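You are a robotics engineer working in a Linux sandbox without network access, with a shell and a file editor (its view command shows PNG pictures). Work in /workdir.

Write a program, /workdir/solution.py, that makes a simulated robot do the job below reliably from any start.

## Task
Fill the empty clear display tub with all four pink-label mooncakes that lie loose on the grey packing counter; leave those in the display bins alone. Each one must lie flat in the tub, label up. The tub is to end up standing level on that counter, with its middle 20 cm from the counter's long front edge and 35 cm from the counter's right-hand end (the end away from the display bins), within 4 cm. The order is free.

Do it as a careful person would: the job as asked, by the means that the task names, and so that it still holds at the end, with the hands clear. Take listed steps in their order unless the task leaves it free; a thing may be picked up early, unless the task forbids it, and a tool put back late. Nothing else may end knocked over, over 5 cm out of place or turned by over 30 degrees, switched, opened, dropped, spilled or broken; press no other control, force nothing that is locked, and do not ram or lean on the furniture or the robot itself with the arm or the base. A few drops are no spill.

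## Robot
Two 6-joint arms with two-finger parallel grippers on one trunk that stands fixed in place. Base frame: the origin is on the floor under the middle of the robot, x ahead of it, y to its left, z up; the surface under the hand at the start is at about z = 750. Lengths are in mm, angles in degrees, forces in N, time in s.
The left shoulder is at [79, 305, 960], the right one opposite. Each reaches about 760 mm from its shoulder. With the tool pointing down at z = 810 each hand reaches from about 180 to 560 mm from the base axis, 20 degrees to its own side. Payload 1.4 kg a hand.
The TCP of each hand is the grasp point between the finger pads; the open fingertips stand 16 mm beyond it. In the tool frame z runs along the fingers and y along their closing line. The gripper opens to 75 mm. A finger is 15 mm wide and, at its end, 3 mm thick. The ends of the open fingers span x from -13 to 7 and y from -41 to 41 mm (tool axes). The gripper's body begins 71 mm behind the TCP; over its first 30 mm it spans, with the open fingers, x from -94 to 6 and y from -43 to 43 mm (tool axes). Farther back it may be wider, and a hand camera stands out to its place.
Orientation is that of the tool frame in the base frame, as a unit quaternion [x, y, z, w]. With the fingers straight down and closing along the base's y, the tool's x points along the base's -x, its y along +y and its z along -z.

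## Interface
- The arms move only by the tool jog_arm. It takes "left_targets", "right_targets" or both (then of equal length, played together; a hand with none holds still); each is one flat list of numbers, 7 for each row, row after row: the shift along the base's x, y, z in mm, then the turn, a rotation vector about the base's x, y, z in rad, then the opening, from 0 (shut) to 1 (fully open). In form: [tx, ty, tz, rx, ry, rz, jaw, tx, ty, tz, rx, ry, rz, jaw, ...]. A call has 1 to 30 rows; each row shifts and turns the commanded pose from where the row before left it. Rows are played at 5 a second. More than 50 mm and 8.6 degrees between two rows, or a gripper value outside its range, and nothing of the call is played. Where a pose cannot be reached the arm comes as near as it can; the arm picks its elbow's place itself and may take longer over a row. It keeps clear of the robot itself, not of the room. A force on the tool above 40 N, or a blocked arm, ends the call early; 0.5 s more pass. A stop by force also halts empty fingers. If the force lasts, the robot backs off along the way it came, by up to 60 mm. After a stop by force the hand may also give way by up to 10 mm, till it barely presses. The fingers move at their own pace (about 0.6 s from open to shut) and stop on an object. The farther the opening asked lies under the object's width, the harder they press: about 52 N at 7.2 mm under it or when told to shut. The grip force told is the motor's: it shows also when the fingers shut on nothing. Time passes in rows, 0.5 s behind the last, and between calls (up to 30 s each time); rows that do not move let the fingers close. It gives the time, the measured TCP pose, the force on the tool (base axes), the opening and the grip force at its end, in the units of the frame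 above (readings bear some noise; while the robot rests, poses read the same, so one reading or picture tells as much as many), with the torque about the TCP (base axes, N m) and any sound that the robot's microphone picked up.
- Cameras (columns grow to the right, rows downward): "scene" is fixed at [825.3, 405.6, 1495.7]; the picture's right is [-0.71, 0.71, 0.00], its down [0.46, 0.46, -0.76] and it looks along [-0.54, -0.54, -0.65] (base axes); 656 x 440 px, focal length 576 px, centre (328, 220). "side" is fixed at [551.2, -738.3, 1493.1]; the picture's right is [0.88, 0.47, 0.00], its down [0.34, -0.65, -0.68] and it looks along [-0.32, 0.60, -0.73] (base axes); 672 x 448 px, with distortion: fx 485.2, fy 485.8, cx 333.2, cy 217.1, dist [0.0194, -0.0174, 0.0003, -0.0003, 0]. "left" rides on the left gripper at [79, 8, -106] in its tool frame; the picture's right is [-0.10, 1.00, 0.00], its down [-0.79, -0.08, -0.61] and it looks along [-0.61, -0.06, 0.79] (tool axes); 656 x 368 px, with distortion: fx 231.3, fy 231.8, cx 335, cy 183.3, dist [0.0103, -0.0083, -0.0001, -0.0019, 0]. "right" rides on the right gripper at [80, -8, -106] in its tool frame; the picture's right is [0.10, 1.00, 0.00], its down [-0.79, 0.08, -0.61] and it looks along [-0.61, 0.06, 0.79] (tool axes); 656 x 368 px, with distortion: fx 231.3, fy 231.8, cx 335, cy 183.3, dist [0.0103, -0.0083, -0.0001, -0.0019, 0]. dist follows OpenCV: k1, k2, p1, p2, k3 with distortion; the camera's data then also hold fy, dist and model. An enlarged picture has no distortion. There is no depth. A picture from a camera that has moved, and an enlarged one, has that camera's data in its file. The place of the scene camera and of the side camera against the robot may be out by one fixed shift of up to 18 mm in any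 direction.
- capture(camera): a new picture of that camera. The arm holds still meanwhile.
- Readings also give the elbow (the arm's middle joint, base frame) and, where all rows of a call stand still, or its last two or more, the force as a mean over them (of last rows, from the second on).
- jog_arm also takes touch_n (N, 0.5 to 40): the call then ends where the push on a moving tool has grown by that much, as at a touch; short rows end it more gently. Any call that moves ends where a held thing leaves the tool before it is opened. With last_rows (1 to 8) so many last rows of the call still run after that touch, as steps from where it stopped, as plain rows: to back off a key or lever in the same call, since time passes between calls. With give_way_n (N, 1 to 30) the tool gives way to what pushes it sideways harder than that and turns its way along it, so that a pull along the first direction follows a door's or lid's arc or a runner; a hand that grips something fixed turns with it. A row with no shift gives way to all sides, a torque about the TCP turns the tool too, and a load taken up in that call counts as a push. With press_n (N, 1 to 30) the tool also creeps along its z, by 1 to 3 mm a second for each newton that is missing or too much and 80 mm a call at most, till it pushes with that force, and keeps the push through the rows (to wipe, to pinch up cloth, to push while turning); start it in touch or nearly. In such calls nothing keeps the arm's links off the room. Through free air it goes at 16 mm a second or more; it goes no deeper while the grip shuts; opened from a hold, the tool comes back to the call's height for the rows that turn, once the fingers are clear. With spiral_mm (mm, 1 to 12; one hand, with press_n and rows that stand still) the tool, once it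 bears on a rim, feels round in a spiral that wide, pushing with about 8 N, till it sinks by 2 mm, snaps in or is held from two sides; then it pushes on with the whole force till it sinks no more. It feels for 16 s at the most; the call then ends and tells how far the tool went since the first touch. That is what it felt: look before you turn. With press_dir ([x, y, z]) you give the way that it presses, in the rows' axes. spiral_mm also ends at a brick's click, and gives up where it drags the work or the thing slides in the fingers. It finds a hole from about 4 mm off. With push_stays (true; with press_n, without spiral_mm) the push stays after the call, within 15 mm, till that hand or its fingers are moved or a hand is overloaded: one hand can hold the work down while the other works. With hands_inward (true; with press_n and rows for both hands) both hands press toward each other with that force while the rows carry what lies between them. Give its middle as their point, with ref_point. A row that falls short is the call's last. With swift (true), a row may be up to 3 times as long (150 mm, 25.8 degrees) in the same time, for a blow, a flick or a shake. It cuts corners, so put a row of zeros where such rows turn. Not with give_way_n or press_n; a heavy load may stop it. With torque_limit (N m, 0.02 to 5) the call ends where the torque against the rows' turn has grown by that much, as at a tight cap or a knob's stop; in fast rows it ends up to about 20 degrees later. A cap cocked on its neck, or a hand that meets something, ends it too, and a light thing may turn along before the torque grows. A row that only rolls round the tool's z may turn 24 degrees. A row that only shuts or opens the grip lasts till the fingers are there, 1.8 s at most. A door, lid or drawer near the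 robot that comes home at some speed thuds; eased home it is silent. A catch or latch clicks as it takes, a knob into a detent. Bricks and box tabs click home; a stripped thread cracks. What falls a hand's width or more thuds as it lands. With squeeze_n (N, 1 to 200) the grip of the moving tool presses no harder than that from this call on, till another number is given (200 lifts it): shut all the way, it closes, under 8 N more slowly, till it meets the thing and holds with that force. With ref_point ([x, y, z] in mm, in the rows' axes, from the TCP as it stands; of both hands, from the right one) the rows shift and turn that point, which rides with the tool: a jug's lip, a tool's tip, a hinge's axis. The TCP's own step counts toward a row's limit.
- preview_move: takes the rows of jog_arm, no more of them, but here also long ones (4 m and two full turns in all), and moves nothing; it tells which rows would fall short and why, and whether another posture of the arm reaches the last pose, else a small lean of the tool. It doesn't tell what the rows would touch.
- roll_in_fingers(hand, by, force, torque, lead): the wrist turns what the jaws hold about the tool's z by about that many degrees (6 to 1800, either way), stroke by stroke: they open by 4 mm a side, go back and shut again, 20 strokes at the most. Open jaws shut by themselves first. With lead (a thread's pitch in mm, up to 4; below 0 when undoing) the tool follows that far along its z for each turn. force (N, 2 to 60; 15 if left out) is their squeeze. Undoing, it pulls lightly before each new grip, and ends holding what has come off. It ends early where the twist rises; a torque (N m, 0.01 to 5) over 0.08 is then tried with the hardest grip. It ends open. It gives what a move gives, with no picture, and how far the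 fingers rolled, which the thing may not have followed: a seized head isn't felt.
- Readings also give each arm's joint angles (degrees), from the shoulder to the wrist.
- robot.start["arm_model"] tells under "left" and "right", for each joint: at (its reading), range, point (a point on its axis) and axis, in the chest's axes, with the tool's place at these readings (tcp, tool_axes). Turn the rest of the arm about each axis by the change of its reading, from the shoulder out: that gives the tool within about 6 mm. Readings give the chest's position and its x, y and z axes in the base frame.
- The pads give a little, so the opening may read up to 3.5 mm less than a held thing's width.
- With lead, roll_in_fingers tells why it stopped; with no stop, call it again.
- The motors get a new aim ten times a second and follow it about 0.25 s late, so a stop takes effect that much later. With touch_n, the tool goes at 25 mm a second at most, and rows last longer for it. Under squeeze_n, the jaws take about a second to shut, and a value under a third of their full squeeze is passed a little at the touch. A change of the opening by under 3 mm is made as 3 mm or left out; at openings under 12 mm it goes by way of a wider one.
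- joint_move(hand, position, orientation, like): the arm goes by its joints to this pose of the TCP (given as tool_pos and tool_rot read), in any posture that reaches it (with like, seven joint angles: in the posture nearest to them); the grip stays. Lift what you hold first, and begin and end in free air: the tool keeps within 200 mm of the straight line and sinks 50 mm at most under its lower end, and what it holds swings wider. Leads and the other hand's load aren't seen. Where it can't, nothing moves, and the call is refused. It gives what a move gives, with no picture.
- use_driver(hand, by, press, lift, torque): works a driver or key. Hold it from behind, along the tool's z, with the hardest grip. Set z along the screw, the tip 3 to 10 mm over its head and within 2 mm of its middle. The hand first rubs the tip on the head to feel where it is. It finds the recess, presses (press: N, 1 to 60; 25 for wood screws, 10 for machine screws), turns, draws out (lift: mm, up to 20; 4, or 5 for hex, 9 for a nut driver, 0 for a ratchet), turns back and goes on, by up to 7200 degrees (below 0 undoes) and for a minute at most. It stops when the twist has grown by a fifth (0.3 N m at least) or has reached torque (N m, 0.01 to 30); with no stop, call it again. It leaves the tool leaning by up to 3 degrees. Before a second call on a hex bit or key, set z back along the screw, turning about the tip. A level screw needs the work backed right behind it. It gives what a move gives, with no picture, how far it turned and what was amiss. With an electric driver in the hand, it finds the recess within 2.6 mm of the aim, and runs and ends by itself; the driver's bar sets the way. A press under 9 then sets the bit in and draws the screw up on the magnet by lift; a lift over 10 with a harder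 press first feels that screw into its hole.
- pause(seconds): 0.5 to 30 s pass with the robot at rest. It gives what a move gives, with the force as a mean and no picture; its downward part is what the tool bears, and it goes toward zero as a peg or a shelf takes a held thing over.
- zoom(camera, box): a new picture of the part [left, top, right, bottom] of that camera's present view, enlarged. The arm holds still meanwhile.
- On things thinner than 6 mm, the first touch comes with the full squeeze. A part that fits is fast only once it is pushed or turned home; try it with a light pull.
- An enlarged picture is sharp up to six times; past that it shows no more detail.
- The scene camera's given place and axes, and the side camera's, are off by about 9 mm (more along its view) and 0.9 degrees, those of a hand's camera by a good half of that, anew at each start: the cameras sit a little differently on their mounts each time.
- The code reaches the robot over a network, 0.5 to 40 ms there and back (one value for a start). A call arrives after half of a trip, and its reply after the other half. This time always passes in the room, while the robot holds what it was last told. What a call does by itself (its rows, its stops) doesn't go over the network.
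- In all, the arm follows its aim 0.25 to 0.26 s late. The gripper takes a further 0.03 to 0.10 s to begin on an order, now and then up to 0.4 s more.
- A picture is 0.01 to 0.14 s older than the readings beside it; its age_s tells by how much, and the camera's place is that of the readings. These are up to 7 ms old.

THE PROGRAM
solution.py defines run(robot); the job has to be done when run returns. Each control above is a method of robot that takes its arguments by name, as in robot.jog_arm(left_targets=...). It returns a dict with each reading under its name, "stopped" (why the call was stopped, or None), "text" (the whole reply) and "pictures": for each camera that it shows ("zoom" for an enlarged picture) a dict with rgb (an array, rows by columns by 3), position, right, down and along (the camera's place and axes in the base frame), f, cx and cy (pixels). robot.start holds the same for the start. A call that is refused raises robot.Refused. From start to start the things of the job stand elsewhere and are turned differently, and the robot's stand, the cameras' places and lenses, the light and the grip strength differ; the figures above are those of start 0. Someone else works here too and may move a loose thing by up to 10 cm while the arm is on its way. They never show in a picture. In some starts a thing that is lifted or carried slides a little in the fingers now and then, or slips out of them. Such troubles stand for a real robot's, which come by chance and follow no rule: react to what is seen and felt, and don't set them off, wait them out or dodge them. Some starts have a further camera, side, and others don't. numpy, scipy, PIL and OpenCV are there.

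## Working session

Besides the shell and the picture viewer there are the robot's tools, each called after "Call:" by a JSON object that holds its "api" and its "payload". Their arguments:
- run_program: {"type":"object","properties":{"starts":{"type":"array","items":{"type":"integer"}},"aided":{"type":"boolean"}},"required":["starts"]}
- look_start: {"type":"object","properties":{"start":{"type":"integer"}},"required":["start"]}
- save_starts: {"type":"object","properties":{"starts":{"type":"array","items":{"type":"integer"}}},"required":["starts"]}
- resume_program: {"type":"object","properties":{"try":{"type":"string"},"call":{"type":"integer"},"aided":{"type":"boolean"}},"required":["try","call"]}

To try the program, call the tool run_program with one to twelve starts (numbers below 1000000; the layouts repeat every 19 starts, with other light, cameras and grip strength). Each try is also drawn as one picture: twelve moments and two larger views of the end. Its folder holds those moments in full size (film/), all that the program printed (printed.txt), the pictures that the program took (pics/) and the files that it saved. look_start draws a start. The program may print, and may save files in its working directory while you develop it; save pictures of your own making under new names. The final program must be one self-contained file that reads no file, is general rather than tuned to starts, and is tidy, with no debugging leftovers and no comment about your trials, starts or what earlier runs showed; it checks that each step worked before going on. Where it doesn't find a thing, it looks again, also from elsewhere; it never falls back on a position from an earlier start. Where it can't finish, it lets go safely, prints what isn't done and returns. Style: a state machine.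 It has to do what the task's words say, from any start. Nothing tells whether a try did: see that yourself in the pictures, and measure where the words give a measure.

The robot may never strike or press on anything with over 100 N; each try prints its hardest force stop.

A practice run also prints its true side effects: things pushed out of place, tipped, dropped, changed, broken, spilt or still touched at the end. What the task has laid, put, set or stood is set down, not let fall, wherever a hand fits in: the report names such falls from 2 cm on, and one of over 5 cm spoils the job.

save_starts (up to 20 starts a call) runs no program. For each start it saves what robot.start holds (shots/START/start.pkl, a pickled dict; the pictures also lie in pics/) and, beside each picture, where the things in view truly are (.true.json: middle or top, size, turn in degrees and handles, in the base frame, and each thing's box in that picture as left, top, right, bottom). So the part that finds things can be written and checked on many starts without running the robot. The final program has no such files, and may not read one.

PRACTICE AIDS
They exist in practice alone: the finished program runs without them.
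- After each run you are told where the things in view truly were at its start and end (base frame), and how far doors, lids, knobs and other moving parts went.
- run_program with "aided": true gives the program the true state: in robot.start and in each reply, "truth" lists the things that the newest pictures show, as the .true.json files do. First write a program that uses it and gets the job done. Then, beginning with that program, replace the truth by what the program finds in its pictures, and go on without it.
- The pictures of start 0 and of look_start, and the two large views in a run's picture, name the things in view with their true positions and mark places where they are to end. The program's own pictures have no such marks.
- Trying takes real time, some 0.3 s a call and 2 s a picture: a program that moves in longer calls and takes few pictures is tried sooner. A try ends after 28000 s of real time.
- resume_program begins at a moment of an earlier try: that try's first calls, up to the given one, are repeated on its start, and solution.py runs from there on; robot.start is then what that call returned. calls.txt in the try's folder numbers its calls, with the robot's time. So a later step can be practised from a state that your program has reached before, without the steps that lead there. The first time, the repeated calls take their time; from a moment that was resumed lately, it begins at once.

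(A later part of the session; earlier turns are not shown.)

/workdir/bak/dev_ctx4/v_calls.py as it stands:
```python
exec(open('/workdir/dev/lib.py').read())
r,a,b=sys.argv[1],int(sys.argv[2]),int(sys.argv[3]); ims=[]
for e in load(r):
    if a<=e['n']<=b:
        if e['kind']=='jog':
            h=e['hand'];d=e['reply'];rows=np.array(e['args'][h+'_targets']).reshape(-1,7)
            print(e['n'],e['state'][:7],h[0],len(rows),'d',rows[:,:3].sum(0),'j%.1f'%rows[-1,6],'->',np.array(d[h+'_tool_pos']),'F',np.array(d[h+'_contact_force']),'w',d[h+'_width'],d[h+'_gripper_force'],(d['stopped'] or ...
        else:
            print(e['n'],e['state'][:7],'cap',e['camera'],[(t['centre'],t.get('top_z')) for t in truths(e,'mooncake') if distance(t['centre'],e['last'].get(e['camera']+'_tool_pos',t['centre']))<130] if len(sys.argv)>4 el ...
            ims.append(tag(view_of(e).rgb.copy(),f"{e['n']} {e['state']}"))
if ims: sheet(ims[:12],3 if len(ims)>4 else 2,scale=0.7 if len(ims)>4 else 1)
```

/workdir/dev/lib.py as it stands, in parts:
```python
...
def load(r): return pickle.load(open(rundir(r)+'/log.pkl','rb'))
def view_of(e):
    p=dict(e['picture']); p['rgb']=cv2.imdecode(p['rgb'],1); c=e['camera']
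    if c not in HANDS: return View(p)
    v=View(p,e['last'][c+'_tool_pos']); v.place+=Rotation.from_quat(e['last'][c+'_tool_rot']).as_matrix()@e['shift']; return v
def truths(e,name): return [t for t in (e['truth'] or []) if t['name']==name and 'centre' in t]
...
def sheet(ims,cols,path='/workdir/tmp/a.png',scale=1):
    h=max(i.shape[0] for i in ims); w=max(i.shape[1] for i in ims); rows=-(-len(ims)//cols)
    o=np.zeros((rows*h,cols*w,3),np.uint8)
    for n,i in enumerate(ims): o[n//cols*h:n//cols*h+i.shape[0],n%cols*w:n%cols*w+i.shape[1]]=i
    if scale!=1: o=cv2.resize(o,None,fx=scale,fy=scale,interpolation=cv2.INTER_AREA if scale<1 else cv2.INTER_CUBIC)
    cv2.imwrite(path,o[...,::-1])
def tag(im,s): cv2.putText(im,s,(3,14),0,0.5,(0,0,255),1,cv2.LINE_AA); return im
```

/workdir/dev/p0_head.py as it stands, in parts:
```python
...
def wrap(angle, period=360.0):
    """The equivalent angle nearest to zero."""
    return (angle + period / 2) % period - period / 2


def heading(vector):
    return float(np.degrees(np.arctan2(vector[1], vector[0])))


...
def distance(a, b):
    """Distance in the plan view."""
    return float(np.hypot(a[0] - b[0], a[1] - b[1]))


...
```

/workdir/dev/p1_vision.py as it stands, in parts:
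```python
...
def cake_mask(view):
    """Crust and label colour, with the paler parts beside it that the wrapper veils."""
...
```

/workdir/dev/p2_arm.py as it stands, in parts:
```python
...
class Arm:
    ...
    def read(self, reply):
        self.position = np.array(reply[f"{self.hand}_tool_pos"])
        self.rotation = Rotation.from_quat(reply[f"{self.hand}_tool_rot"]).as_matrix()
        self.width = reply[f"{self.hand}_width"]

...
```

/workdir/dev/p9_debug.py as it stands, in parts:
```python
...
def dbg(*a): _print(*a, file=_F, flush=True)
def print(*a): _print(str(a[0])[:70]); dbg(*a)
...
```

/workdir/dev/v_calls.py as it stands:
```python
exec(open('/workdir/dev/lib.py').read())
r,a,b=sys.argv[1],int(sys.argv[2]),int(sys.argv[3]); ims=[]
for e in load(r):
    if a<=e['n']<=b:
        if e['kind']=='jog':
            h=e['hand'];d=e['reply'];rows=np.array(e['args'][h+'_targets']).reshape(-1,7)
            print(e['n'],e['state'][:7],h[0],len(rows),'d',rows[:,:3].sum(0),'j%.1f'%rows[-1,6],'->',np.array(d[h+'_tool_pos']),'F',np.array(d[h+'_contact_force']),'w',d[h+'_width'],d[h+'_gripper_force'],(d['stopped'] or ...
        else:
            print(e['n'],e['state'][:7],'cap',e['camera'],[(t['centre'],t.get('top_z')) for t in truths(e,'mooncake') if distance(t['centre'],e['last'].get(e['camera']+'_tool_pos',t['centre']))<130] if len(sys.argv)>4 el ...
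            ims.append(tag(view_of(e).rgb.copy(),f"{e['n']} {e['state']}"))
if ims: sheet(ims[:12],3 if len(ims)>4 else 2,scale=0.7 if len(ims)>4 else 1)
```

```bash
cd /workdir && cat > dev/s_turn.sh <<'EOF'
for f in runs/$1_*/dbg.txt; do echo "== $f"; grep -E -A${2:-0} "STROKE|\] turn|BAD|TUB|STOP|^[a-z_]+: |recover|search" $f | cut -c1-170; grep -E "\] grip" $f | sed 's/.* w //' | tr '\n' ' '; echo; done
EOF
cat > dev/s_turn.py <<'EOF'
exec(open('/workdir/dev/lib.py').read())
def cyaw(c):
    if 'yaw' in c: return c['yaw']
    k=np.array(c['corners']); e=[k[1]-k[0]+k[2]-k[3],k[2]-k[1]+k[3]-k[0]]; return heading(max(e,key=np.linalg.norm))
for d in sorted(glob.glob(f'/workdir/runs/{sys.argv[1]}_*')):
    L=pickle.load(open(d+'/log.pkl','rb')); T=open(d+'/dbg.txt').read().split('\n')
    for i,l in enumerate(T):
        if '] turn' in l:
            n=int(l[1:].split()[0]); r=T[i-1]; xy=np.array([float(x) for x in re.findall(r'-?\d+\.?\d*',r.split('reach')[1])[:2]])
            a=[e for e in L if e['kind']=='cap' and e['n']<n][-1]; b=[e for e in L if e['kind']=='cap' and e['n']>n][0]
            if not a['truth']: continue
            A=min(truths(a,'mooncake'),key=lambda t:distance(t['centre'],xy)); B=min(truths(b,'mooncake'),key=lambda t:distance(t['centre'],xy))
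            w=[np.array([float(x) for x in s.split()]) for s in re.findall(r'\[([^\]]*)\]',r.split('STROKE')[1])]
            e=np.sign(w[0][0]); s=np.sign(w[0][1]*e); want=wrap(heading(e*w[1]-[-11,0])-heading([37,48*s]))
            print(d[-12:],n,re.search(r'pick (\S+)',r)[1],'want %.0f'%want,'got %.0f'%(want+wrap(cyaw(B)-cyaw(A)-want,180)),'moved',np.array(B['centre'])-A['centre'])
EOF
bash dev/s_turn.sh 017; python3 dev/s_turn.py 017; python3 dev/s_aim.py 17 | tail -4
```

```text
== runs/017_start10/dbg.txt
[13 22s] inspect [606.7 245.3] y-36 b749.2 l1.02 m0.5 err[-1.3 -2.7] pick 60/55 clutter 232 nearest 75 STROKE [26. 60.] [ 40.6 -31.8]
--
[19 35s] reach [611.9 249.7] y-38 b748.9 l0.90 m0.5 err[3.9 1.7] pick 60/55 STROKE [26. 60.] [ 40.6 -31.8]
[35 59s] turn [618.9 193.8 822.2]
--
reach: the cake does not show before the fingers
[180 262s] recover 
55.1 55.4 55.1 55.1 
== runs/017_start12/dbg.txt
[132 181s] inspect [ 422.6 -412.7] y4 b749.9 l1.10 m0.3 err[ 1.6 -3.7] pick -66/0 clutter 0 nearest 203 STROKE [-26. -60.] [-49.1   8. ]
--
[139 194s] reach [ 417.7 -408.8] y3 b752.3 l1.10 m0.2 err[-3.3  0.2] pick -66/0 STROKE [-26. -60.] [-49.1   8. ]
[152 214s] turn [ 368.6 -403.4  818.6]
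54.9 54.9 56.5 57.6 
== runs/017_start14/dbg.txt
54.9 54.9 55.1 54.9 
== runs/017_start16/dbg.txt
[137 190s] inspect [710.6 165.2] y-102 b750.7 l1.26 m0.7 err[ 21.6 -20.8] pick -24/55 clutter 0 nearest 158 STROKE [ 26. -60.] [40.6 31.8]
--
[143 202s] reach [693.  185.7] y-102 b763.0 l1.20 m0.7 err[ 4.  -0.3] pick -6/55 STROKE [-26. -60.] [-40.6  31.8]
[157 223s] turn [726.7 218.7 835.4]
54.7 54.7 55.1 54.7 
== runs/017_start6/dbg.txt
[90 128s] inspect [362.3  27. ] y174 b749.9 l1.18 m0.4 err[-5.7 10. ] pick 78/10 clutter 0 nearest 401 STROKE [ 26. -60.] [47.9 14.3]
--
[96 141s] reach [365.4  19.7] y176 b753.1 l1.15 m0.4 err[-2.6  2.7] pick 78/5 STROKE [ 26. -60.] [47.9 14.3]
[110 162s] turn [315.2   1.3 816.7]
--
[162 234s] inspect [704.1  77.3] y45 b750.7 l1.21 m0.6 err[20.1 -5.7] pick -18/55 clutter 0 nearest 176 STROKE [26. 60.] [45.  23.1]
--
[168 245s] reach [687.1  74.1] y43 b760.9 l1.12 m1.1 err[ 3.1 -8.9] pick -18/55 STROKE [26. 60.] [49.1 -8. ]
[182 266s] turn [721.9 103.9 835.4]
55.0 55.1 55.2 54.0 
== runs/017_start9/dbg.txt
[145 196s] inspect [677.8  72.6] y26 b748.4 l0.81 m1.0 err[-22.2   6.6] pick -18/50 clutter 291 nearest 92 STROKE [26. 60.] [45.  23.1]
--
[154 209s] reach [714.3  64.4] y24 b736.0 l0.91 m1.1 err[14.3 -1.6] pick -18/51 STROKE [26. 60.] [40.7 31.6]
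[165 228s] turn [723.7 110.1 807. ]
54.8 55.4 55.1 55.6 
/017_start10 35 60/55 want -84 got -82 moved [-11.  -2.   0.]
/017_start12 152 -66/0 want -60 got -55 moved [ 3. 13.  0.]
/017_start16 157 -6/55 want -84 got -86 moved [ 2. -9.  0.]
s/017_start6 110 78/5 want 66 got 70 moved [  1. -15.   0.]
s/017_start6 182 -18/55 want -60 got -59 moved [  3. -12.   0.]
s/017_start9 165 -18/51 want -21 got -21 moved [-1. -6.  0.]
017_start9 left yaw -96 tilt 40 corr [-0.3 10.6] err [ 3.3 -1.1] 3  without 12 dz -0.6
0 12 8 [4.6 8.4 6.2] [ 6.4 20.5 12.3]
13 27 7 [ 4.6 11.1  7.4] [15.5 21.9 18.6]
28 60 9 [ 5.4 11.7  7.9] [17.4 22.  16.2]
```

Call:
{"api": "run_program", "payload": {"starts": [15,17,18,4,114,115,116,117,118,119,121,122], "aided": true}}

```text
start 15: the program ran to its end; ended at 299 s after 217 calls; force stops 0; side effects: none; picture: runs/018_start15/film.png
truly, at the start (base frame, mm): mooncake middle [370.0, 193.0, 762.0], turned -75.0 degrees; clear display tub top [387.0, -207.0, 754.0], turned 87.0 degrees; mooncake middle [431.0, 50.0, 762.0], turned 130.0 degrees; mooncake middle [381.0, -443.0, 762.0], turned 175.0 degrees; mooncake middle [580.0, 158.0, 762.0], turned -173.0 degrees; clear display tub middle [387.0, -207.0, 787.0], turned 87.0 degrees; packing counter top [630.0, 135.0, 750.0], turned -90.0 degrees
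truly, at the end (base frame, mm): mooncake middle [503.0, -341.0, 766.0]; clear display tub top [430.0, -291.0, 754.0], turned 88.0 degrees; mooncake middle [388.0, -205.0, 766.0]; mooncake middle [366.0, -336.0, 766.0]; mooncake middle [495.0, -232.0, 766.0]; clear display tub middle [430.0, -291.0, 787.0], turned 88.0 degrees; packing counter top [630.0, 135.0, 750.0], turned -90.0 degrees; shop scale tare button middle [577.0, 465.0, 814.0], slid to -0.0 (shut 0.0, open 2.0)
truly, parts that move: shop scale tare button slides from 0 (shut) to 2 (open) mm: -0 at the start, -0 to -0 on the way, -0 at the end; green print button slides from 0 (shut) to 3 (open) mm: -0 at the start, -0 to -0 on the way, -0 at the end; printer power switch turns from -10 (shut) to 10 (open) degrees: 10 at the start, 10 to 10 on the way, 10 at the end; printer cover turns from 0 (shut) to 105 (open) degrees: -0 at the start, -0 to -0 on the way, -0 at the end
reach: the cake does not show before the fingers
Done: the four cakes lie in the tub, and it stands at its place.

start 17: the program ran to its end; ended at 280 s after 204 calls; force stops 0; side effects: none; picture: runs/018_start17/film.png
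truly, at the start (base frame, mm): mooncake middle [275.0, 211.0, 762.0], turned 131.0 degrees; clear display tub top [346.0, -129.0, 754.0], turned 90.0 degrees; mooncake middle [391.0, 209.0, 762.0], turned -165.0 degrees; mooncake middle [319.0, -527.0, 762.0], turned 155.0 degrees; mooncake middle [636.0, 154.0, 762.0], turned 43.0 degrees; clear display tub middle [346.0, -129.0, 787.0], turned 90.0 degrees; packing counter top [630.0, 185.0, 750.0], turned -90.0 degrees
truly, at the end (base frame, mm): mooncake middle [371.0, -210.0, 766.0]; clear display tub top [437.0, -259.0, 754.0], turned 90.0 degrees; mooncake middle [495.0, -210.0, 766.0]; mooncake middle [373.0, -310.0, 766.0]; mooncake middle [483.0, -322.0, 766.0]; clear display tub middle [437.0, -259.0, 787.0], turned 90.0 degrees; packing counter top [630.0, 185.0, 750.0], turned -90.0 degrees
truly, parts that move: shop scale tare button slides from 0 (shut) to 2 (open) mm: -0 at the start, -0 to -0 on the way, -0 at the end; right counter cupboard door turns from 0 (shut) to 108 (open) degrees: 0 at the start, 0 to 0 on the way, 0 at the end; left counter cupboard door turns from 0 (shut) to 108 (open) degrees: 0 at the start, 0 to 0 on the way, 0 at the end; green print button slides from 0 (shut) to 3 (open) mm: -0 at the start, -0 to -0 on the way, -0 at the end; printer power switch turns from -10 (shut) to 10 (open) degrees: 10 at the start, 10 to 10 on the way, 10 at the end; printer cover turns from 0 (shut) to 105 (open) degrees: -0 at the start, -0 to -0 on the way, -0 at the end
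Done: the four cakes lie in the tub, and it stands at its place.

start 18: the program ran to its end; ended at 452 s after 303 calls; force stops 0; side effects: none; picture: runs/018_start18/film.png
truly, at the start (base frame, mm): mooncake middle [242.0, 206.0, 762.0], turned -14.0 degrees; clear display tub top [343.0, -71.0, 754.0], turned 87.0 degrees; mooncake middle [370.0, 274.0, 762.0], turned -94.0 degrees; mooncake middle [290.0, -319.0, 762.0], turned 155.0 degrees; mooncake middle [577.0, 259.0, 762.0], turned 145.0 degrees; clear display tub middle [343.0, -71.0, 787.0], turned 87.0 degrees; packing counter top [580.0, 135.0, 750.0], turned -90.0 degrees; shop scale tare button middle [527.0, 465.0, 814.0], slid to -0.0 (shut 0.0, open 2.0); red-label pastry middle [670.0, 38.0, 762.0], turned -90.0 degrees
truly, at the end (base frame, mm): mooncake middle [334.0, -245.0, 766.0]; clear display tub top [385.0, -301.0, 754.0], turned 86.0 degrees; mooncake middle [450.0, -254.0, 766.0]; mooncake middle [331.0, -346.0, 766.0]; mooncake middle [430.0, -360.0, 766.0]; clear display tub middle [385.0, -301.0, 787.0], turned 86.0 degrees; packing counter top [580.0, 135.0, 750.0], turned -90.0 degrees; shop scale tare button middle [527.0, 465.0, 814.0], slid to -0.0 (shut 0.0, open 2.0)
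truly, parts that move: shop scale tare button slides from 0 (shut) to 2 (open) mm: -0 at the start, -0 to -0 on the way, -0 at the end; printer power switch turns from -10 (shut) to 10 (open) degrees: 10 at the start, 10 to 10 on the way, 10 at the end; green print button slides from 0 (shut) to 3 (open) mm: -0 at the start, -0 to -0 on the way, -0 at the end; printer cover turns from 0 (shut) to 105 (open) degrees: -0 at the start, -0 to -0 on the way, -0 at the end; left counter cupboard door turns from 0 (shut) to 108 (open) degrees: 0 at the start, 0 to 0 on the way, 0 at the end
set_down: the hand is held up on its way down
Done: the four cakes lie in the tub, and it stands at its place.

start 4: the program ran to its end; ended at 416 s after 276 calls; force stops 0; side effects: none; picture: runs/018_start4/film.png
truly, at the start (base frame, mm): mooncake middle [303.0, 290.0, 762.0], turned -93.0 degrees; clear display tub top [485.0, -94.0, 754.0], turned 175.0 degrees; mooncake middle [417.0, 307.0, 762.0], turned 132.0 degrees; mooncake middle [350.0, -293.0, 762.0], turned -18.0 degrees; mooncake middle [566.0, 203.0, 762.0], turned 105.0 degrees; clear display tub middle [485.0, -94.0, 787.0], turned 175.0 degrees; packing counter top [630.0, 85.0, 750.0], turned -90.0 degrees; shop scale tare button middle [577.0, 415.0, 814.0], slid to -0.0 (shut 0.0, open 2.0)
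truly, at the end (base frame, mm): mooncake middle [503.0, -325.0, 766.0]; clear display tub top [436.0, -355.0, 754.0], turned 175.0 degrees; mooncake middle [391.0, -297.0, 766.0]; mooncake middle [478.0, -423.0, 766.0]; mooncake middle [382.0, -417.0, 766.0]; clear display tub middle [436.0, -355.0, 787.0], turned 175.0 degrees; packing counter top [630.0, 85.0, 750.0], turned -90.0 degrees; shop scale tare button middle [577.0, 415.0, 814.0], slid to -0.0 (shut 0.0, open 2.0)
truly, parts that move: shop scale tare button slides from 0 (shut) to 2 (open) mm: -0 at the start, -0 to -0 on the way, -0 at the end; top counter drawer slides from 0 (shut) to 475 (open) mm: 0 at the start, 0 to 0 on the way, 0 at the end; printer power switch turns from -10 (shut) to 10 (open) degrees: 10 at the start, 10 to 10 on the way, 10 at the end; second counter drawer slides from 0 (shut) to 475 (open) mm: 0 at the start, 0 to 0 on the way, 0 at the end; third counter drawer slides from 0 (shut) to 475 (open) mm: 0 at the start, 0 to 0 on the way, 0 at the end; green print button slides from 0 (shut) to 3 (open) mm: -0 at the start, -0 to -0 on the way, -0 at the end; left counter cupboard door turns from 0 (shut) to 108 (open) degrees: 0 at the start, 0 to 0 on the way, 0 at the end; printer cover turns from 0 (shut) to 105 (open) degrees: -0 at the start, -0 to -0 on the way, -0 at the end
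grip: the cake does not show before the fingers
grip: the cake does not show before the fingers
Done: the four cakes lie in the tub, and it stands at its place.

start 114: the program ran to its end; ended at 364 s after 254 calls; force stops 0; side effects: none; picture: runs/018_start114/film.png
truly, at the start (base frame, mm): mooncake middle [368.0, 69.0, 762.0], turned -13.0 degrees; clear display tub top [393.0, -226.0, 754.0], turned 11.0 degrees; mooncake middle [410.0, -21.0, 762.0], turned 0.0 degrees; mooncake middle [278.0, -479.0, 762.0], turned -26.0 degrees; mooncake middle [492.0, 98.0, 762.0], turned 156.0 degrees; clear display tub middle [393.0, -226.0, 787.0], turned 11.0 degrees; packing counter top [580.0, 85.0, 750.0], turned -90.0 degrees; shop scale tare button middle [526.0, 415.0, 814.0], slid to -0.0 (shut 0.0, open 2.0); shop scale middle [670.0, 475.0, 960.0], turned -90.0 degrees
truly, at the end (base frame, mm): mooncake middle [421.0, -275.0, 766.0]; clear display tub top [384.0, -350.0, 754.0], turned 10.0 degrees; mooncake middle [350.0, -425.0, 766.0]; mooncake middle [444.0, -392.0, 766.0]; mooncake middle [330.0, -302.0, 766.0]; clear display tub middle [384.0, -350.0, 787.0], turned 10.0 degrees; packing counter top [580.0, 85.0, 750.0], turned -90.0 degrees; shop scale tare button middle [526.0, 415.0, 814.0], slid to -0.0 (shut 0.0, open 2.0)
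truly, parts that move: shop scale tare button slides from 0 (shut) to 2 (open) mm: -0 at the start, -0 to -0 on the way, -0 at the end; right counter cupboard door turns from 0 (shut) to 108 (open) degrees: 0 at the start, 0 to 0 on the way, 0 at the end; green print button slides from 0 (shut) to 3 (open) mm: -0 at the start, -0 to -0 on the way, -0 at the end; printer power switch turns from -10 (shut) to 10 (open) degrees: 10 at the start, 10 to 10 on the way, 10 at the end; printer cover turns from 0 (shut) to 105 (open) degrees: -0 at the start, -0 to -0 on the way, -0 at the end
Done: the four cakes lie in the tub, and it stands at its place.

start 115: the program ran to its end; ended at 312 s after 226 calls; force stops 0; side effects: none; picture: runs/018_start115/film.png
truly, at the start (base frame, mm): mooncake middle [402.0, 100.0, 762.0], turned -161.0 degrees; clear display tub top [431.0, -238.0, 754.0], turned -12.0 degrees; mooncake middle [518.0, -14.0, 762.0], turned 12.0 degrees; mooncake middle [277.0, -563.0, 762.0], turned -7.0 degrees; mooncake middle [653.0, 25.0, 762.0], turned 128.0 degrees; clear display tub middle [431.0, -238.0, 787.0], turned -12.0 degrees; packing counter top [630.0, 85.0, 750.0], turned -90.0 degrees; shop scale tare button middle [577.0, 415.0, 814.0], slid to -0.0 (shut 0.0, open 2.0)
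truly, at the end (base frame, mm): mooncake middle [484.0, -420.0, 766.0]; clear display tub top [432.0, -346.0, 754.0], turned -12.0 degrees; mooncake middle [491.0, -292.0, 766.0]; mooncake middle [382.0, -387.0, 766.0]; mooncake middle [379.0, -285.0, 766.0]; clear display tub middle [432.0, -346.0, 787.0], turned -12.0 degrees; packing counter top [630.0, 85.0, 750.0], turned -90.0 degrees; shop scale tare button middle [577.0, 415.0, 814.0], slid to -0.0 (shut 0.0, open 2.0)
truly, parts that move: shop scale tare button slides from 0 (shut) to 2 (open) mm: -0 at the start, -0 to -0 on the way, -0 at the end; right counter cupboard door turns from 0 (shut) to 108 (open) degrees: 0 at the start, 0 to 0 on the way, 0 at the end; left counter cupboard door turns from 0 (shut) to 108 (open) degrees: 0 at the start, 0 to 0 on the way, 0 at the end; green print button slides from 0 (shut) to 3 (open) mm: -0 at the start, -0 to -0 on the way, -0 at the end; top counter drawer slides from 0 (shut) to 475 (open) mm: 0 at the start, 0 to 0 on the way, 0 at the end; printer power switch turns from -10 (shut) to 10 (open) degrees: 10 at the start, 10 to 10 on the way, 10 at the end; printer cover turns from 0 (shut) to 105 (open) degrees: -0 at the start, -0 to -0 on the way, -0 at the end
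Done: the four cakes lie in the tub, and it stands at its place.

start 116: the program ran to its end; ended at 281 s after 201 calls; force stops 0; side effects: none; picture: runs/018_start116/film.png
truly, at the start (base frame, mm): mooncake middle [363.0, 265.0, 762.0], turned -104.0 degrees; clear display tub top [371.0, -94.0, 754.0], turned -88.0 degrees; mooncake middle [475.0, 192.0, 762.0], turned 15.0 degrees; mooncake middle [407.0, -417.0, 762.0], turned -177.0 degrees; mooncake middle [736.0, 137.0, 762.0], turned -45.0 degrees; clear display tub middle [371.0, -94.0, 787.0], turned -88.0 degrees; packing counter top [630.0, 185.0, 750.0], turned -90.0 degrees
truly, at the end (base frame, mm): mooncake middle [369.0, -193.0, 766.0]; clear display tub top [434.0, -243.0, 754.0], turned -88.0 degrees; mooncake middle [489.0, -190.0, 766.0]; mooncake middle [376.0, -293.0, 766.0]; mooncake middle [508.0, -306.0, 766.0]; clear display tub middle [434.0, -243.0, 787.0], turned -88.0 degrees; packing counter top [630.0, 185.0, 750.0], turned -90.0 degrees; shop scale tare button middle [577.0, 515.0, 814.0], slid to -0.0 (shut 0.0, open 2.0)
truly, parts that move: shop scale tare button slides from 0 (shut) to 2 (open) mm: -0 at the start, -0 to -0 on the way, -0 at the end; right counter cupboard door turns from 0 (shut) to 108 (open) degrees: 0 at the start, 0 to 0 on the way, 0 at the end; left counter cupboard door turns from 0 (shut) to 108 (open) degrees: 0 at the start, 0 to 0 on the way, 0 at the end; green print button slides from 0 (shut) to 3 (open) mm: -0 at the start, -0 to -0 on the way, -0 at the end; printer power switch turns from -10 (shut) to 10 (open) degrees: 10 at the start, 10 to 10 on the way, 10 at the end; printer cover turns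 from 0 (shut) to 105 (open) degrees: -0 at the start, -0 to -0 on the way, -0 at the end
Done: the four cakes lie in the tub, and it stands at its place.

start 117: the program ran to its end; ended at 366 s after 247 calls; force stops 0; side effects: none; picture: runs/018_start117/film.png
truly, at the start (base frame, mm): mooncake middle [283.0, 387.0, 762.0], turned 149.0 degrees; clear display tub top [458.0, 2.0, 754.0], turned 83.0 degrees; mooncake middle [391.0, 270.0, 762.0], turned -173.0 degrees; mooncake middle [281.0, -327.0, 762.0], turned -76.0 degrees; mooncake middle [571.0, 277.0, 762.0], turned -155.0 degrees; clear display tub middle [458.0, 2.0, 787.0], turned 83.0 degrees; packing counter top [630.0, 135.0, 750.0], turned -90.0 degrees; shop scale tare button middle [577.0, 465.0, 814.0], slid to -0.0 (shut 0.0, open 2.0)
truly, at the end (base frame, mm): mooncake middle [394.0, -244.0, 766.0]; clear display tub top [439.0, -306.0, 754.0], turned 76.0 degrees; mooncake middle [507.0, -267.0, 766.0]; mooncake middle [367.0, -339.0, 766.0]; mooncake middle [491.0, -372.0, 766.0]; clear display tub middle [439.0, -306.0, 787.0], turned 76.0 degrees; packing counter top [630.0, 135.0, 750.0], turned -90.0 degrees; shop scale tare button middle [577.0, 465.0, 814.0], slid to -0.0 (shut 0.0, open 2.0)
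truly, parts that move: shop scale tare button slides from 0 (shut) to 2 (open) mm: -0 at the start, -0 to -0 on the way, -0 at the end; printer power switch turns from -10 (shut) to 10 (open) degrees: 10 at the start, 10 to 10 on the way, 10 at the end; left counter cupboard door turns from 0 (shut) to 108 (open) degrees: 0 at the start, 0 to 0 on the way, 0 at the end; second counter drawer slides from 0 (shut) to 475 (open) mm: 0 at the start, 0 to 0 on the way, 0 at the end; green print button slides from 0 (shut) to 3 (open) mm: -0 at the start, -0 to -0 on the way, -0 at the end; printer cover turns from 0 (shut) to 105 (open) degrees: -0 at the start, -0 to -0 on the way, -0 at the end; top counter drawer slides from 0 (shut) to 475 (open) mm: 0 at the start, 0 to 0 on the way, 0 at the end
turn: the hand is held up on its way down
Done: the four cakes lie in the tub, and it stands at its place.

start 118: the program ran to its end; ended at 334 s after 229 calls; force stops 0; side effects: none; picture: runs/018_start118/film.png
truly, at the start (base frame, mm): mooncake middle [303.0, 290.0, 762.0], turned -93.0 degrees; clear display tub top [485.0, -94.0, 754.0], turned 175.0 degrees; mooncake middle [417.0, 307.0, 762.0], turned 132.0 degrees; mooncake middle [350.0, -293.0, 762.0], turned -18.0 degrees; mooncake middle [566.0, 203.0, 762.0], turned 105.0 degrees; clear display tub middle [485.0, -94.0, 787.0], turned 175.0 degrees; packing counter top [630.0, 85.0, 750.0], turned -90.0 degrees; shop scale tare button middle [577.0, 415.0, 814.0], slid to -0.0 (shut 0.0, open 2.0)
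truly, at the end (base frame, mm): mooncake middle [502.0, -297.0, 766.0]; clear display tub top [435.0, -359.0, 754.0], turned 174.0 degrees; mooncake middle [391.0, -300.0, 766.0]; mooncake middle [482.0, -414.0, 766.0]; mooncake middle [381.0, -415.0, 766.0]; clear display tub middle [435.0, -359.0, 787.0], turned 174.0 degrees; packing counter top [630.0, 85.0, 750.0], turned -90.0 degrees; shop scale tare button middle [577.0, 415.0, 814.0], slid to -0.0 (shut 0.0, open 2.0)
truly, parts that move: shop scale tare button slides from 0 (shut) to 2 (open) mm: -0 at the start, -0 to -0 on the way, -0 at the end; top counter drawer slides from 0 (shut) to 475 (open) mm: 0 at the start, 0 to 0 on the way, 0 at the end; printer power switch turns from -10 (shut) to 10 (open) degrees: 10 at the start, 10 to 10 on the way, 10 at the end; second counter drawer slides from 0 (shut) to 475 (open) mm: 0 at the start, 0 to 0 on the way, 0 at the end; third counter drawer slides from 0 (shut) to 475 (open) mm: 0 at the start, 0 to 0 on the way, 0 at the end; green print button slides from 0 (shut) to 3 (open) mm: -0 at the start, -0 to -0 on the way, -0 at the end; left counter cupboard door turns from 0 (shut) to 108 (open) degrees: 0 at the start, 0 to 0 on the way, 0 at the end; printer cover turns from 0 (shut) to 105 (open) degrees: -0 at the start, -0 to -0 on the way, -0 at the end
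Done: the four cakes lie in the tub, and it stands at its place.

start 119: the program ran to its end; ended at 338 s after 227 calls; force stops 0; side effects: none; picture: runs/018_start119/film.png
truly, at the start (base frame, mm): mooncake middle [266.0, 151.0, 762.0], turned 177.0 degrees; clear display tub top [410.0, -129.0, 754.0], turned 11.0 degrees; mooncake middle [466.0, 224.0, 762.0], turned 57.0 degrees; mooncake middle [329.0, -364.0, 762.0], turned 170.0 degrees; mooncake middle [579.0, 237.0, 762.0], turned 109.0 degrees; clear display tub middle [410.0, -129.0, 787.0], turned 11.0 degrees; packing counter top [630.0, 135.0, 750.0], turned -90.0 degrees
truly, at the end (base frame, mm): mooncake middle [374.0, -238.0, 766.0]; clear display tub top [434.0, -291.0, 754.0], turned 11.0 degrees; mooncake middle [400.0, -368.0, 766.0]; mooncake middle [483.0, -346.0, 766.0]; mooncake middle [474.0, -230.0, 766.0]; clear display tub middle [434.0, -291.0, 787.0], turned 11.0 degrees; packing counter top [630.0, 135.0, 750.0], turned -90.0 degrees; shop scale tare button middle [577.0, 465.0, 814.0], slid to -0.0 (shut 0.0, open 2.0)
truly, parts that move: shop scale tare button slides from 0 (shut) to 2 (open) mm: -0 at the start, -0 to -0 on the way, -0 at the end; printer power switch turns from -10 (shut) to 10 (open) degrees: 10 at the start, 10 to 10 on the way, 10 at the end; green print button slides from 0 (shut) to 3 (open) mm: -0 at the start, -0 to -0 on the way, -0 at the end; left counter cupboard door turns from 0 (shut) to 108 (open) degrees: 0 at the start, 0 to 0 on the way, 0 at the end; second counter drawer slides from 0 (shut) to 475 (open) mm: 0 at the start, 0 to 0 on the way, 0 at the end; printer cover turns from 0 (shut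) to 105 (open) degrees: -0 at the start, -0 to -0 on the way, -0 at the end; right counter cupboard door turns from 0 (shut) to 108 (open) degrees: 0 at the start, 0 to 0 on the way, 0 at the end
Done: the four cakes lie in the tub, and it stands at its place.

start 121: the program ran to its end; ended at 302 s after 198 calls; force stops 0; side effects: none; picture: runs/018_start121/film.png
truly, at the start (base frame, mm): mooncake middle [390.0, 196.0, 762.0], turned -2.0 degrees; clear display tub top [476.0, -32.0, 754.0], turned 7.0 degrees; mooncake middle [496.0, 231.0, 762.0], turned -117.0 degrees; mooncake middle [461.0, -255.0, 762.0], turned -52.0 degrees; mooncake middle [672.0, 319.0, 762.0], turned -143.0 degrees; clear display tub middle [476.0, -32.0, 787.0], turned 7.0 degrees; packing counter top [680.0, 185.0, 750.0], turned -90.0 degrees
truly, at the end (base frame, mm): mooncake middle [529.0, -179.0, 766.0]; clear display tub top [485.0, -242.0, 754.0], turned 7.0 degrees; mooncake middle [429.0, -182.0, 766.0]; mooncake middle [444.0, -310.0, 766.0]; mooncake middle [556.0, -283.0, 766.0]; clear display tub middle [485.0, -242.0, 787.0], turned 7.0 degrees; packing counter top [680.0, 185.0, 750.0], turned -90.0 degrees
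truly, parts that move: shop scale tare button slides from 0 (shut) to 2 (open) mm: -0 at the start, -0 to -0 on the way, -0 at the end; left counter cupboard door turns from 0 (shut) to 108 (open) degrees: 0 at the start, 0 to 0 on the way, 0 at the end; green print button slides from 0 (shut) to 3 (open) mm: -0 at the start, -0 to -0 on the way, -0 at the end; printer power switch turns from -10 (shut) to 10 (open) degrees: 10 at the start, 10 to 10 on the way, 10 at the end; printer cover turns from 0 (shut) to 105 (open) degrees: -0 at the start, -0 to -0 on the way, -0 at the end
Done: the four cakes lie in the tub, and it stands at its place.

start 122: the program ran to its end; ended at 325 s after 217 calls; force stops 0; side effects: none; picture: runs/018_start122/film.png
truly, at the start (base frame, mm): mooncake middle [404.0, 267.0, 762.0], turned 69.0 degrees; clear display tub top [459.0, -53.0, 754.0], turned 8.0 degrees; mooncake middle [540.0, 187.0, 762.0], turned -68.0 degrees; mooncake middle [349.0, -399.0, 762.0], turned 118.0 degrees; mooncake middle [659.0, 255.0, 762.0], turned 115.0 degrees; clear display tub middle [459.0, -53.0, 787.0], turned 8.0 degrees; packing counter top [680.0, 185.0, 750.0], turned -90.0 degrees; shop scale tare button middle [627.0, 515.0, 814.0], slid to -0.0 (shut 0.0, open 2.0)
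truly, at the end (base frame, mm): mooncake middle [423.0, -201.0, 766.0]; clear display tub top [483.0, -257.0, 754.0], turned 8.0 degrees; mooncake middle [524.0, -198.0, 766.0]; mooncake middle [445.0, -327.0, 766.0]; mooncake middle [552.0, -312.0, 766.0]; clear display tub middle [483.0, -257.0, 787.0], turned 8.0 degrees; packing counter top [680.0, 185.0, 750.0], turned -90.0 degrees
truly, parts that move: shop scale tare button slides from 0 (shut) to 2 (open) mm: -0 at the start, -0 to -0 on the way, -0 at the end; right counter cupboard door turns from 0 (shut) to 108 (open) degrees: 0 at the start, 0 to 0 on the way, 0 at the end; left counter cupboard door turns from 0 (shut) to 108 (open) degrees: 0 at the start, 0 to 0 on the way, 0 at the end; green print button slides from 0 (shut) to 3 (open) mm: -0 at the start, -0 to -0 on the way, -0 at the end; printer power switch turns from -10 (shut) to 10 (open) degrees: 10 at the start, 10 to 10 on the way, 10 at the end; printer cover turns from 0 (shut) to 105 (open) degrees: -0 at the start, -0 to -0 on the way, -0 at the end
reach: the cake does not show before the fingers
Done: the four cakes lie in the tub, and it stands at its place.
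```

```bash
cd /workdir && python3 dev/s_turn.py 018; for s in 18 4 117; do echo == $s; grep -B9 -A7 -E "^[a-z_]+: " runs/018_start$s/dbg.txt | cut -c1-160; done
```

```text
018_start114 162 102/5 want 78 got 90 moved [  8. -16.   0.]
018_start118 75 -12/15 want 24 got 22 moved [2. 2. 0.]
018_start119 75 -6/25 want 30 got 32 moved [3. 2. 0.]
/018_start18 210 -114/35 want 66 got 83 moved [ 3. 12.  0.]
s/018_start4 73 -12/15 want 24 got 31 moved [0. 2. 0.]
== 18
[10 15s] choose left [577.1 274. ] -> [ 392.6 -110.4]
[12 22s] inspect [590.2 254.9] y147 b750.4 l1.26 m0.4 err[13.2 -4.1] pick -27/25 clutter 178 nearest 111
      follow [-6.3 -0.8  3.3] [575.7 258.1] y147 b759.2 l1.21 m0.4 err[-1.3 -0.9] t25
[18 28s] reach [575.7 258.1] y147 b759.2 l1.21 m0.4 err[-1.3 -0.9] pick -27/25
      follow [-0.2  1.6 -4.7] [574.2 259. ] y147 b757.0 l1.21 m0.6 err[-2.8 -0. ] t25
      follow [ 0.3  0.4 -1.1] [575.6 260.3] y147 b756.2 l1.21 m0.6 err[-1.4  1.3] t25
[25 35s] grip off [-1.  -0.4  0.2] z 775.4 w 55.2
[28 44s] carry slot [ 392.6 -110.4] -6/25 w 55.2 tub [339.5 -57.3] 86.8
[32 46s] aim slot [ 393.8 -130.9] -6/25 w 55.2 tub [338.8 -79.9] 88.9
set_down: the hand is held up on its way down
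[54 78s] recover 
[59 86s] survey tub [339.3 -57.1] 86.8 true [343. -71. 787.] counter [ 176.8 -670.2] -0.3
      [368.2 290.5] y-95 b750.6 l1.03 m0.4 err[-1.8 16.5]
      [ 284.5 -306.6] y156 b750.6 l1.06 m0.5 err[-5.5 12.4]
      [582.7 275.2] y136 b750.8 l0.89 m1.0 err[-0.3 14.2]
      [238.2 221.7] y-17 b750.7 l1.15 m0.5 err[-3.8 15.7]
[60 92s] choose left [582.7 275.2] -> [ 377.8 -121.3]
== 4
[124 191s] survey tub [488.  -92.7] -4.6 true [485. -94. 787.] counter [ 238.1 -706. ] 0.0
      [ 435.8 -156. ] y97 b751.8 l1.24 m0.4 err[4.8 1. ]
      [445.7 -33.6] y91 b751.1 l1.18 m0.3 err[4.7 3.4]
      [305.4 293.5] y-93 b750.7 l1.12 m0.4 err[2.4 3.5]
      [ 353.4 -293.6] y-17 b751.0 l1.21 m0.3 err[ 3.4 -0.6]
[124 191s] choose right [305.4 293.5] -> [555.1 -31.9]
[126 196s] inspect [305.2 309.6] y-89 b750.4 l1.35 m0.6 err[ 2.2 19.6] pick 91/50 clutter 0 nearest 242
      follow [ 1.3  5.9 -0.7] [301.3 298.1] y-89 b759.7 l1.29 m0.4 err[-1.7  8.1] t50
[132 203s] reach [301.3 298.1] y-89 b759.7 l1.29 m0.4 err[-1.7  8.1] pick 91/50
grip: the cake does not show before the fingers
[139 211s] recover 
[144 222s] survey tub [488.3 -92. ] -4.6 true [485. -94. 787.] counter [ 238.1 -706. ] 0.0
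      [ 435.4 -155. ] y97 b752.1 l1.23 m0.5 err[4.4 2. ]
      [446.1 -32.7] y91 b751.1 l1.20 m0.4 err[5.1 4.3]
      [305.7 294.4] y-93 b750.7 l1.12 m0.4 err[2.7 4.4]
      [ 353.5 -292.8] y-18 b751.0 l1.20 m0.3 err[3.5 0.2]
[144 222s] choose right [305.7 294.4] -> [555.4 -31.2]
[146 227s] inspect [305.4 309.8] y-86 b750.3 l1.39 m0.6 err[ 2.4 19.8] pick 94/50 clutter 0 nearest 241
      follow [-2.4  4.3 -0.3] [301.6 297.7] y-90 b759.7 l1.27 m0.6 err[-1.4  7.7] t50
[152 234s] reach [301.6 297.7] y-90 b759.7 l1.27 m0.6 err[-1.4  7.7] pick 90/50
grip: the cake does not show before the fingers
[159 242s] recover 
[164 253s] survey tub [487.1 -92. ] -4.6 true [485. -94. 787.] counter [ 238.1 -706. ] 0.0
      [ 434.9 -155.3] y98 b752.1 l1.23 m0.4 err[3.9 1.7]
      [444.5 -33.2] y90 b751.0 l1.17 m0.4 err[3.5 3.8]
      [304.5 294.3] y-93 b750.7 l1.12 m0.4 err[1.5 4.3]
      [ 352.4 -292.9] y-18 b750.9 l1.21 m0.3 err[2.4 0.1]
[165 259s] choose left [304.5 294.3] -> [552.3 -55.1]
== 117
      [570.2 284.7] y-154 b751.7 l1.23 m0.4 err[-0.8  7.7]
      [526.2  49.2] y172 b751.8 l1.35 m0.3 err[5.2 4.2]
      [ 287.7 -329.4] y-77 b751.2 l1.16 m0.4 err[ 6.7 -2.4]
      [278.  388.8] y148 b750.8 l1.11 m0.5 err[-5.   1.8]
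[53 72s] choose left [570.2 284.7] -> [389.5 -38. ]
[55 77s] inspect [569.1 275.7] y-150 b749.5 l1.15 m0.4 err[-1.9 -1.3] pick 24/40 clutter 138 nearest 90
      follow [ 24.5 -46.6   4.2] [592.9 224.8] y-150 b750.5 l1.17 m0.4 err[2.9 1.8] t20
      follow [-2.7 -2.5 -2.1] [590.2 222. ] y-150 b749.0 l1.17 m0.4 err[ 0.2 -1. ] t20
[64 92s] reach [590.2 222. ] y-150 b749.0 l1.17 m0.4 err[ 0.2 -1. ] pick -6/20 STROKE [26. 60.] [42.3 28.8]
turn: the hand is held up on its way down
[73 109s] recover 
[78 118s] survey tub [445.3 -25.9] 79.4 true [446. -32. 787.] counter [ 248.8 -665. ] 1.0
      [ 284.  -326.3] y-76 b751.2 l1.17 m0.4 err[3.  0.7]
      [511.4  18.9] y165 b751.1 l1.18 m0.3 err[-1.6  9.9]
      [582.4 234.5] y-170 b750.9 l1.16 m0.5 err[-3.6  9.5]
      [273.9 392.2] y148 b750.9 l1.12 m0.5 err[-9.1  5.2]
[79 124s] choose left [582.4 234.5] -> [501.  -87.1]
```

```bash
cd /workdir && python3 dev/v_calls.py 18:18 28 44 | cut -c1-140; python3 - <<'EOF'
exec(open('/workdir/dev/lib.py').read())
L=load('18:4'); ims=[]
for e in L:
    if e['kind']=='cap' and e['n'] in (132,133,134,135,136,137,138): 
        v=view_of(e); im=v.rgb.copy(); ims.append(tag(im,f"{e['n']} {e['state']}")); m=im.copy(); m[cake_mask(v)]=(0,255,0); m[v.robot]=(0,0,255); ims.append(m); print(e['n'],e['last']['right_tool_pos'],[t['centre'] for t in truths(e,'mooncake')])
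L=load('18:18')
for e in L:
    if e['kind']=='cap' and e['n'] in (30,32): ims.append(tag(view_of(e).rgb.copy(),f"{e['n']} {e['state']}")); print(e['n'],e['last']['left_tool_pos'],[t['centre'] for t in truths(e,'mooncake')])
sheet(ims,2)
EOF
```

```text
28 carry l 18 d [-153.1 -349.5   -9.6] j0.0 -> [357.7 -73.4 903.9] F [-6.3  9.1 -2.2] w 55.2 3.1   
29 aim cap side 
30 aim cap left 
31 aim l 5 d [ 29.9 -56.3 -47.6] j0.0 -> [ 386.4 -130.7  856.8] F [-5.2  8.4 -1.9] w 55.2 2.9   
32 aim cap side 
33 set_dow l 1 d [5.  3.  1.2] j0.0 -> [ 389.9 -130.2  857.6] F [-8.2 12.7 -2.1] w 55.2 2.8   
34 set_dow l 3 d [ -2.9  -0.5 -28.2] j0.0 -> [ 389.4 -130.5  829.5] F [ 2.5 -2.6  0.2] w 55.2 3.1   
35 set_dow l 3 d [ -1.9  -0.1 -25. ] j0.0 -> [ 387.2 -128.1  798. ] F [ 3.  -6.2 -0.1] w 55.2 3.2   
36 set_dow l 2 d [ 2.1 -4.8 -8.3] j0.0 -> [ 390.8 -134.5  800.2] F [1.1 1.2 0.5] w 55.2 3.0   
37 recover l 7 d [0. 0. 0.] j0.0 -> [ 390.8 -133.7  798.8] F [-1.7  3.2  1.1] w 55.2 2.7   
38 recover l 5 d [ 1.2 -1.7 74.1] j0.0 -> [ 391.9 -133.8  858.8] F [-4.7 10.1 -3.7] w 55.2 2.3   
39 recover l 4 d [-28.2  37.2  43.2] j0.0 -> [364.1 -96.9 902.5] F [ 4.1 -7.2 -0.1] w 55.2 3.1   
40 recover l 21 d [162.6 364.5  -6.9] j0.0 -> [524.5 264.  905.8] F [ 0.1 -1.   0.7] w 55.2 2.9   
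41 recover l 7 d [ 32.3   6.5 -95. ] j0.0 -> [555.3 270.1 811.6] F [ 0.  -1.5  1.5] w 55.2 2.9   
42 recover l 4 d [ 14.8  -9.4 -23. ] j0.0 -> [570.  264.3 789.4] F [-6.4  1.3  0.8] w 55.2 2.8   
43 recover l 2 d [ 0.   0.  -3.2] j0.0 -> [571.3 264.2 787. ] F [-3.4  0.2  0.5] w 55.2 2.6   
44 recover l 2 d [ 0.   0.  -3.2] j0.0 -> [572.6 264.  784.8] F [-1.6  0.1  0.6] w 55.2 3.0   
132 [307.7, 264.1, 817.4] [[303.0, 290.0, 762.0], [441.0, -37.0, 766.0], [350.0, -293.0, 762.0], [431.0, -157.0, 766.0]]
136 [299.8, 289.5, 782.4] [[303.0, 290.0, 762.0], [441.0, -37.0, 766.0], [350.0, -293.0, 762.0], [431.0, -157.0, 766.0]]
30 [357.7, -73.4, 903.9] [[242.0, 206.0, 762.0], [370.0, 274.0, 762.0], [290.0, -319.0, 762.0], [373.0, -65.0, 888.0]]
32 [386.4, -130.7, 856.8] [[242.0, 206.0, 762.0], [370.0, 274.0, 762.0], [290.0, -319.0, 762.0], [402.0, -121.0, 839.0]]
```

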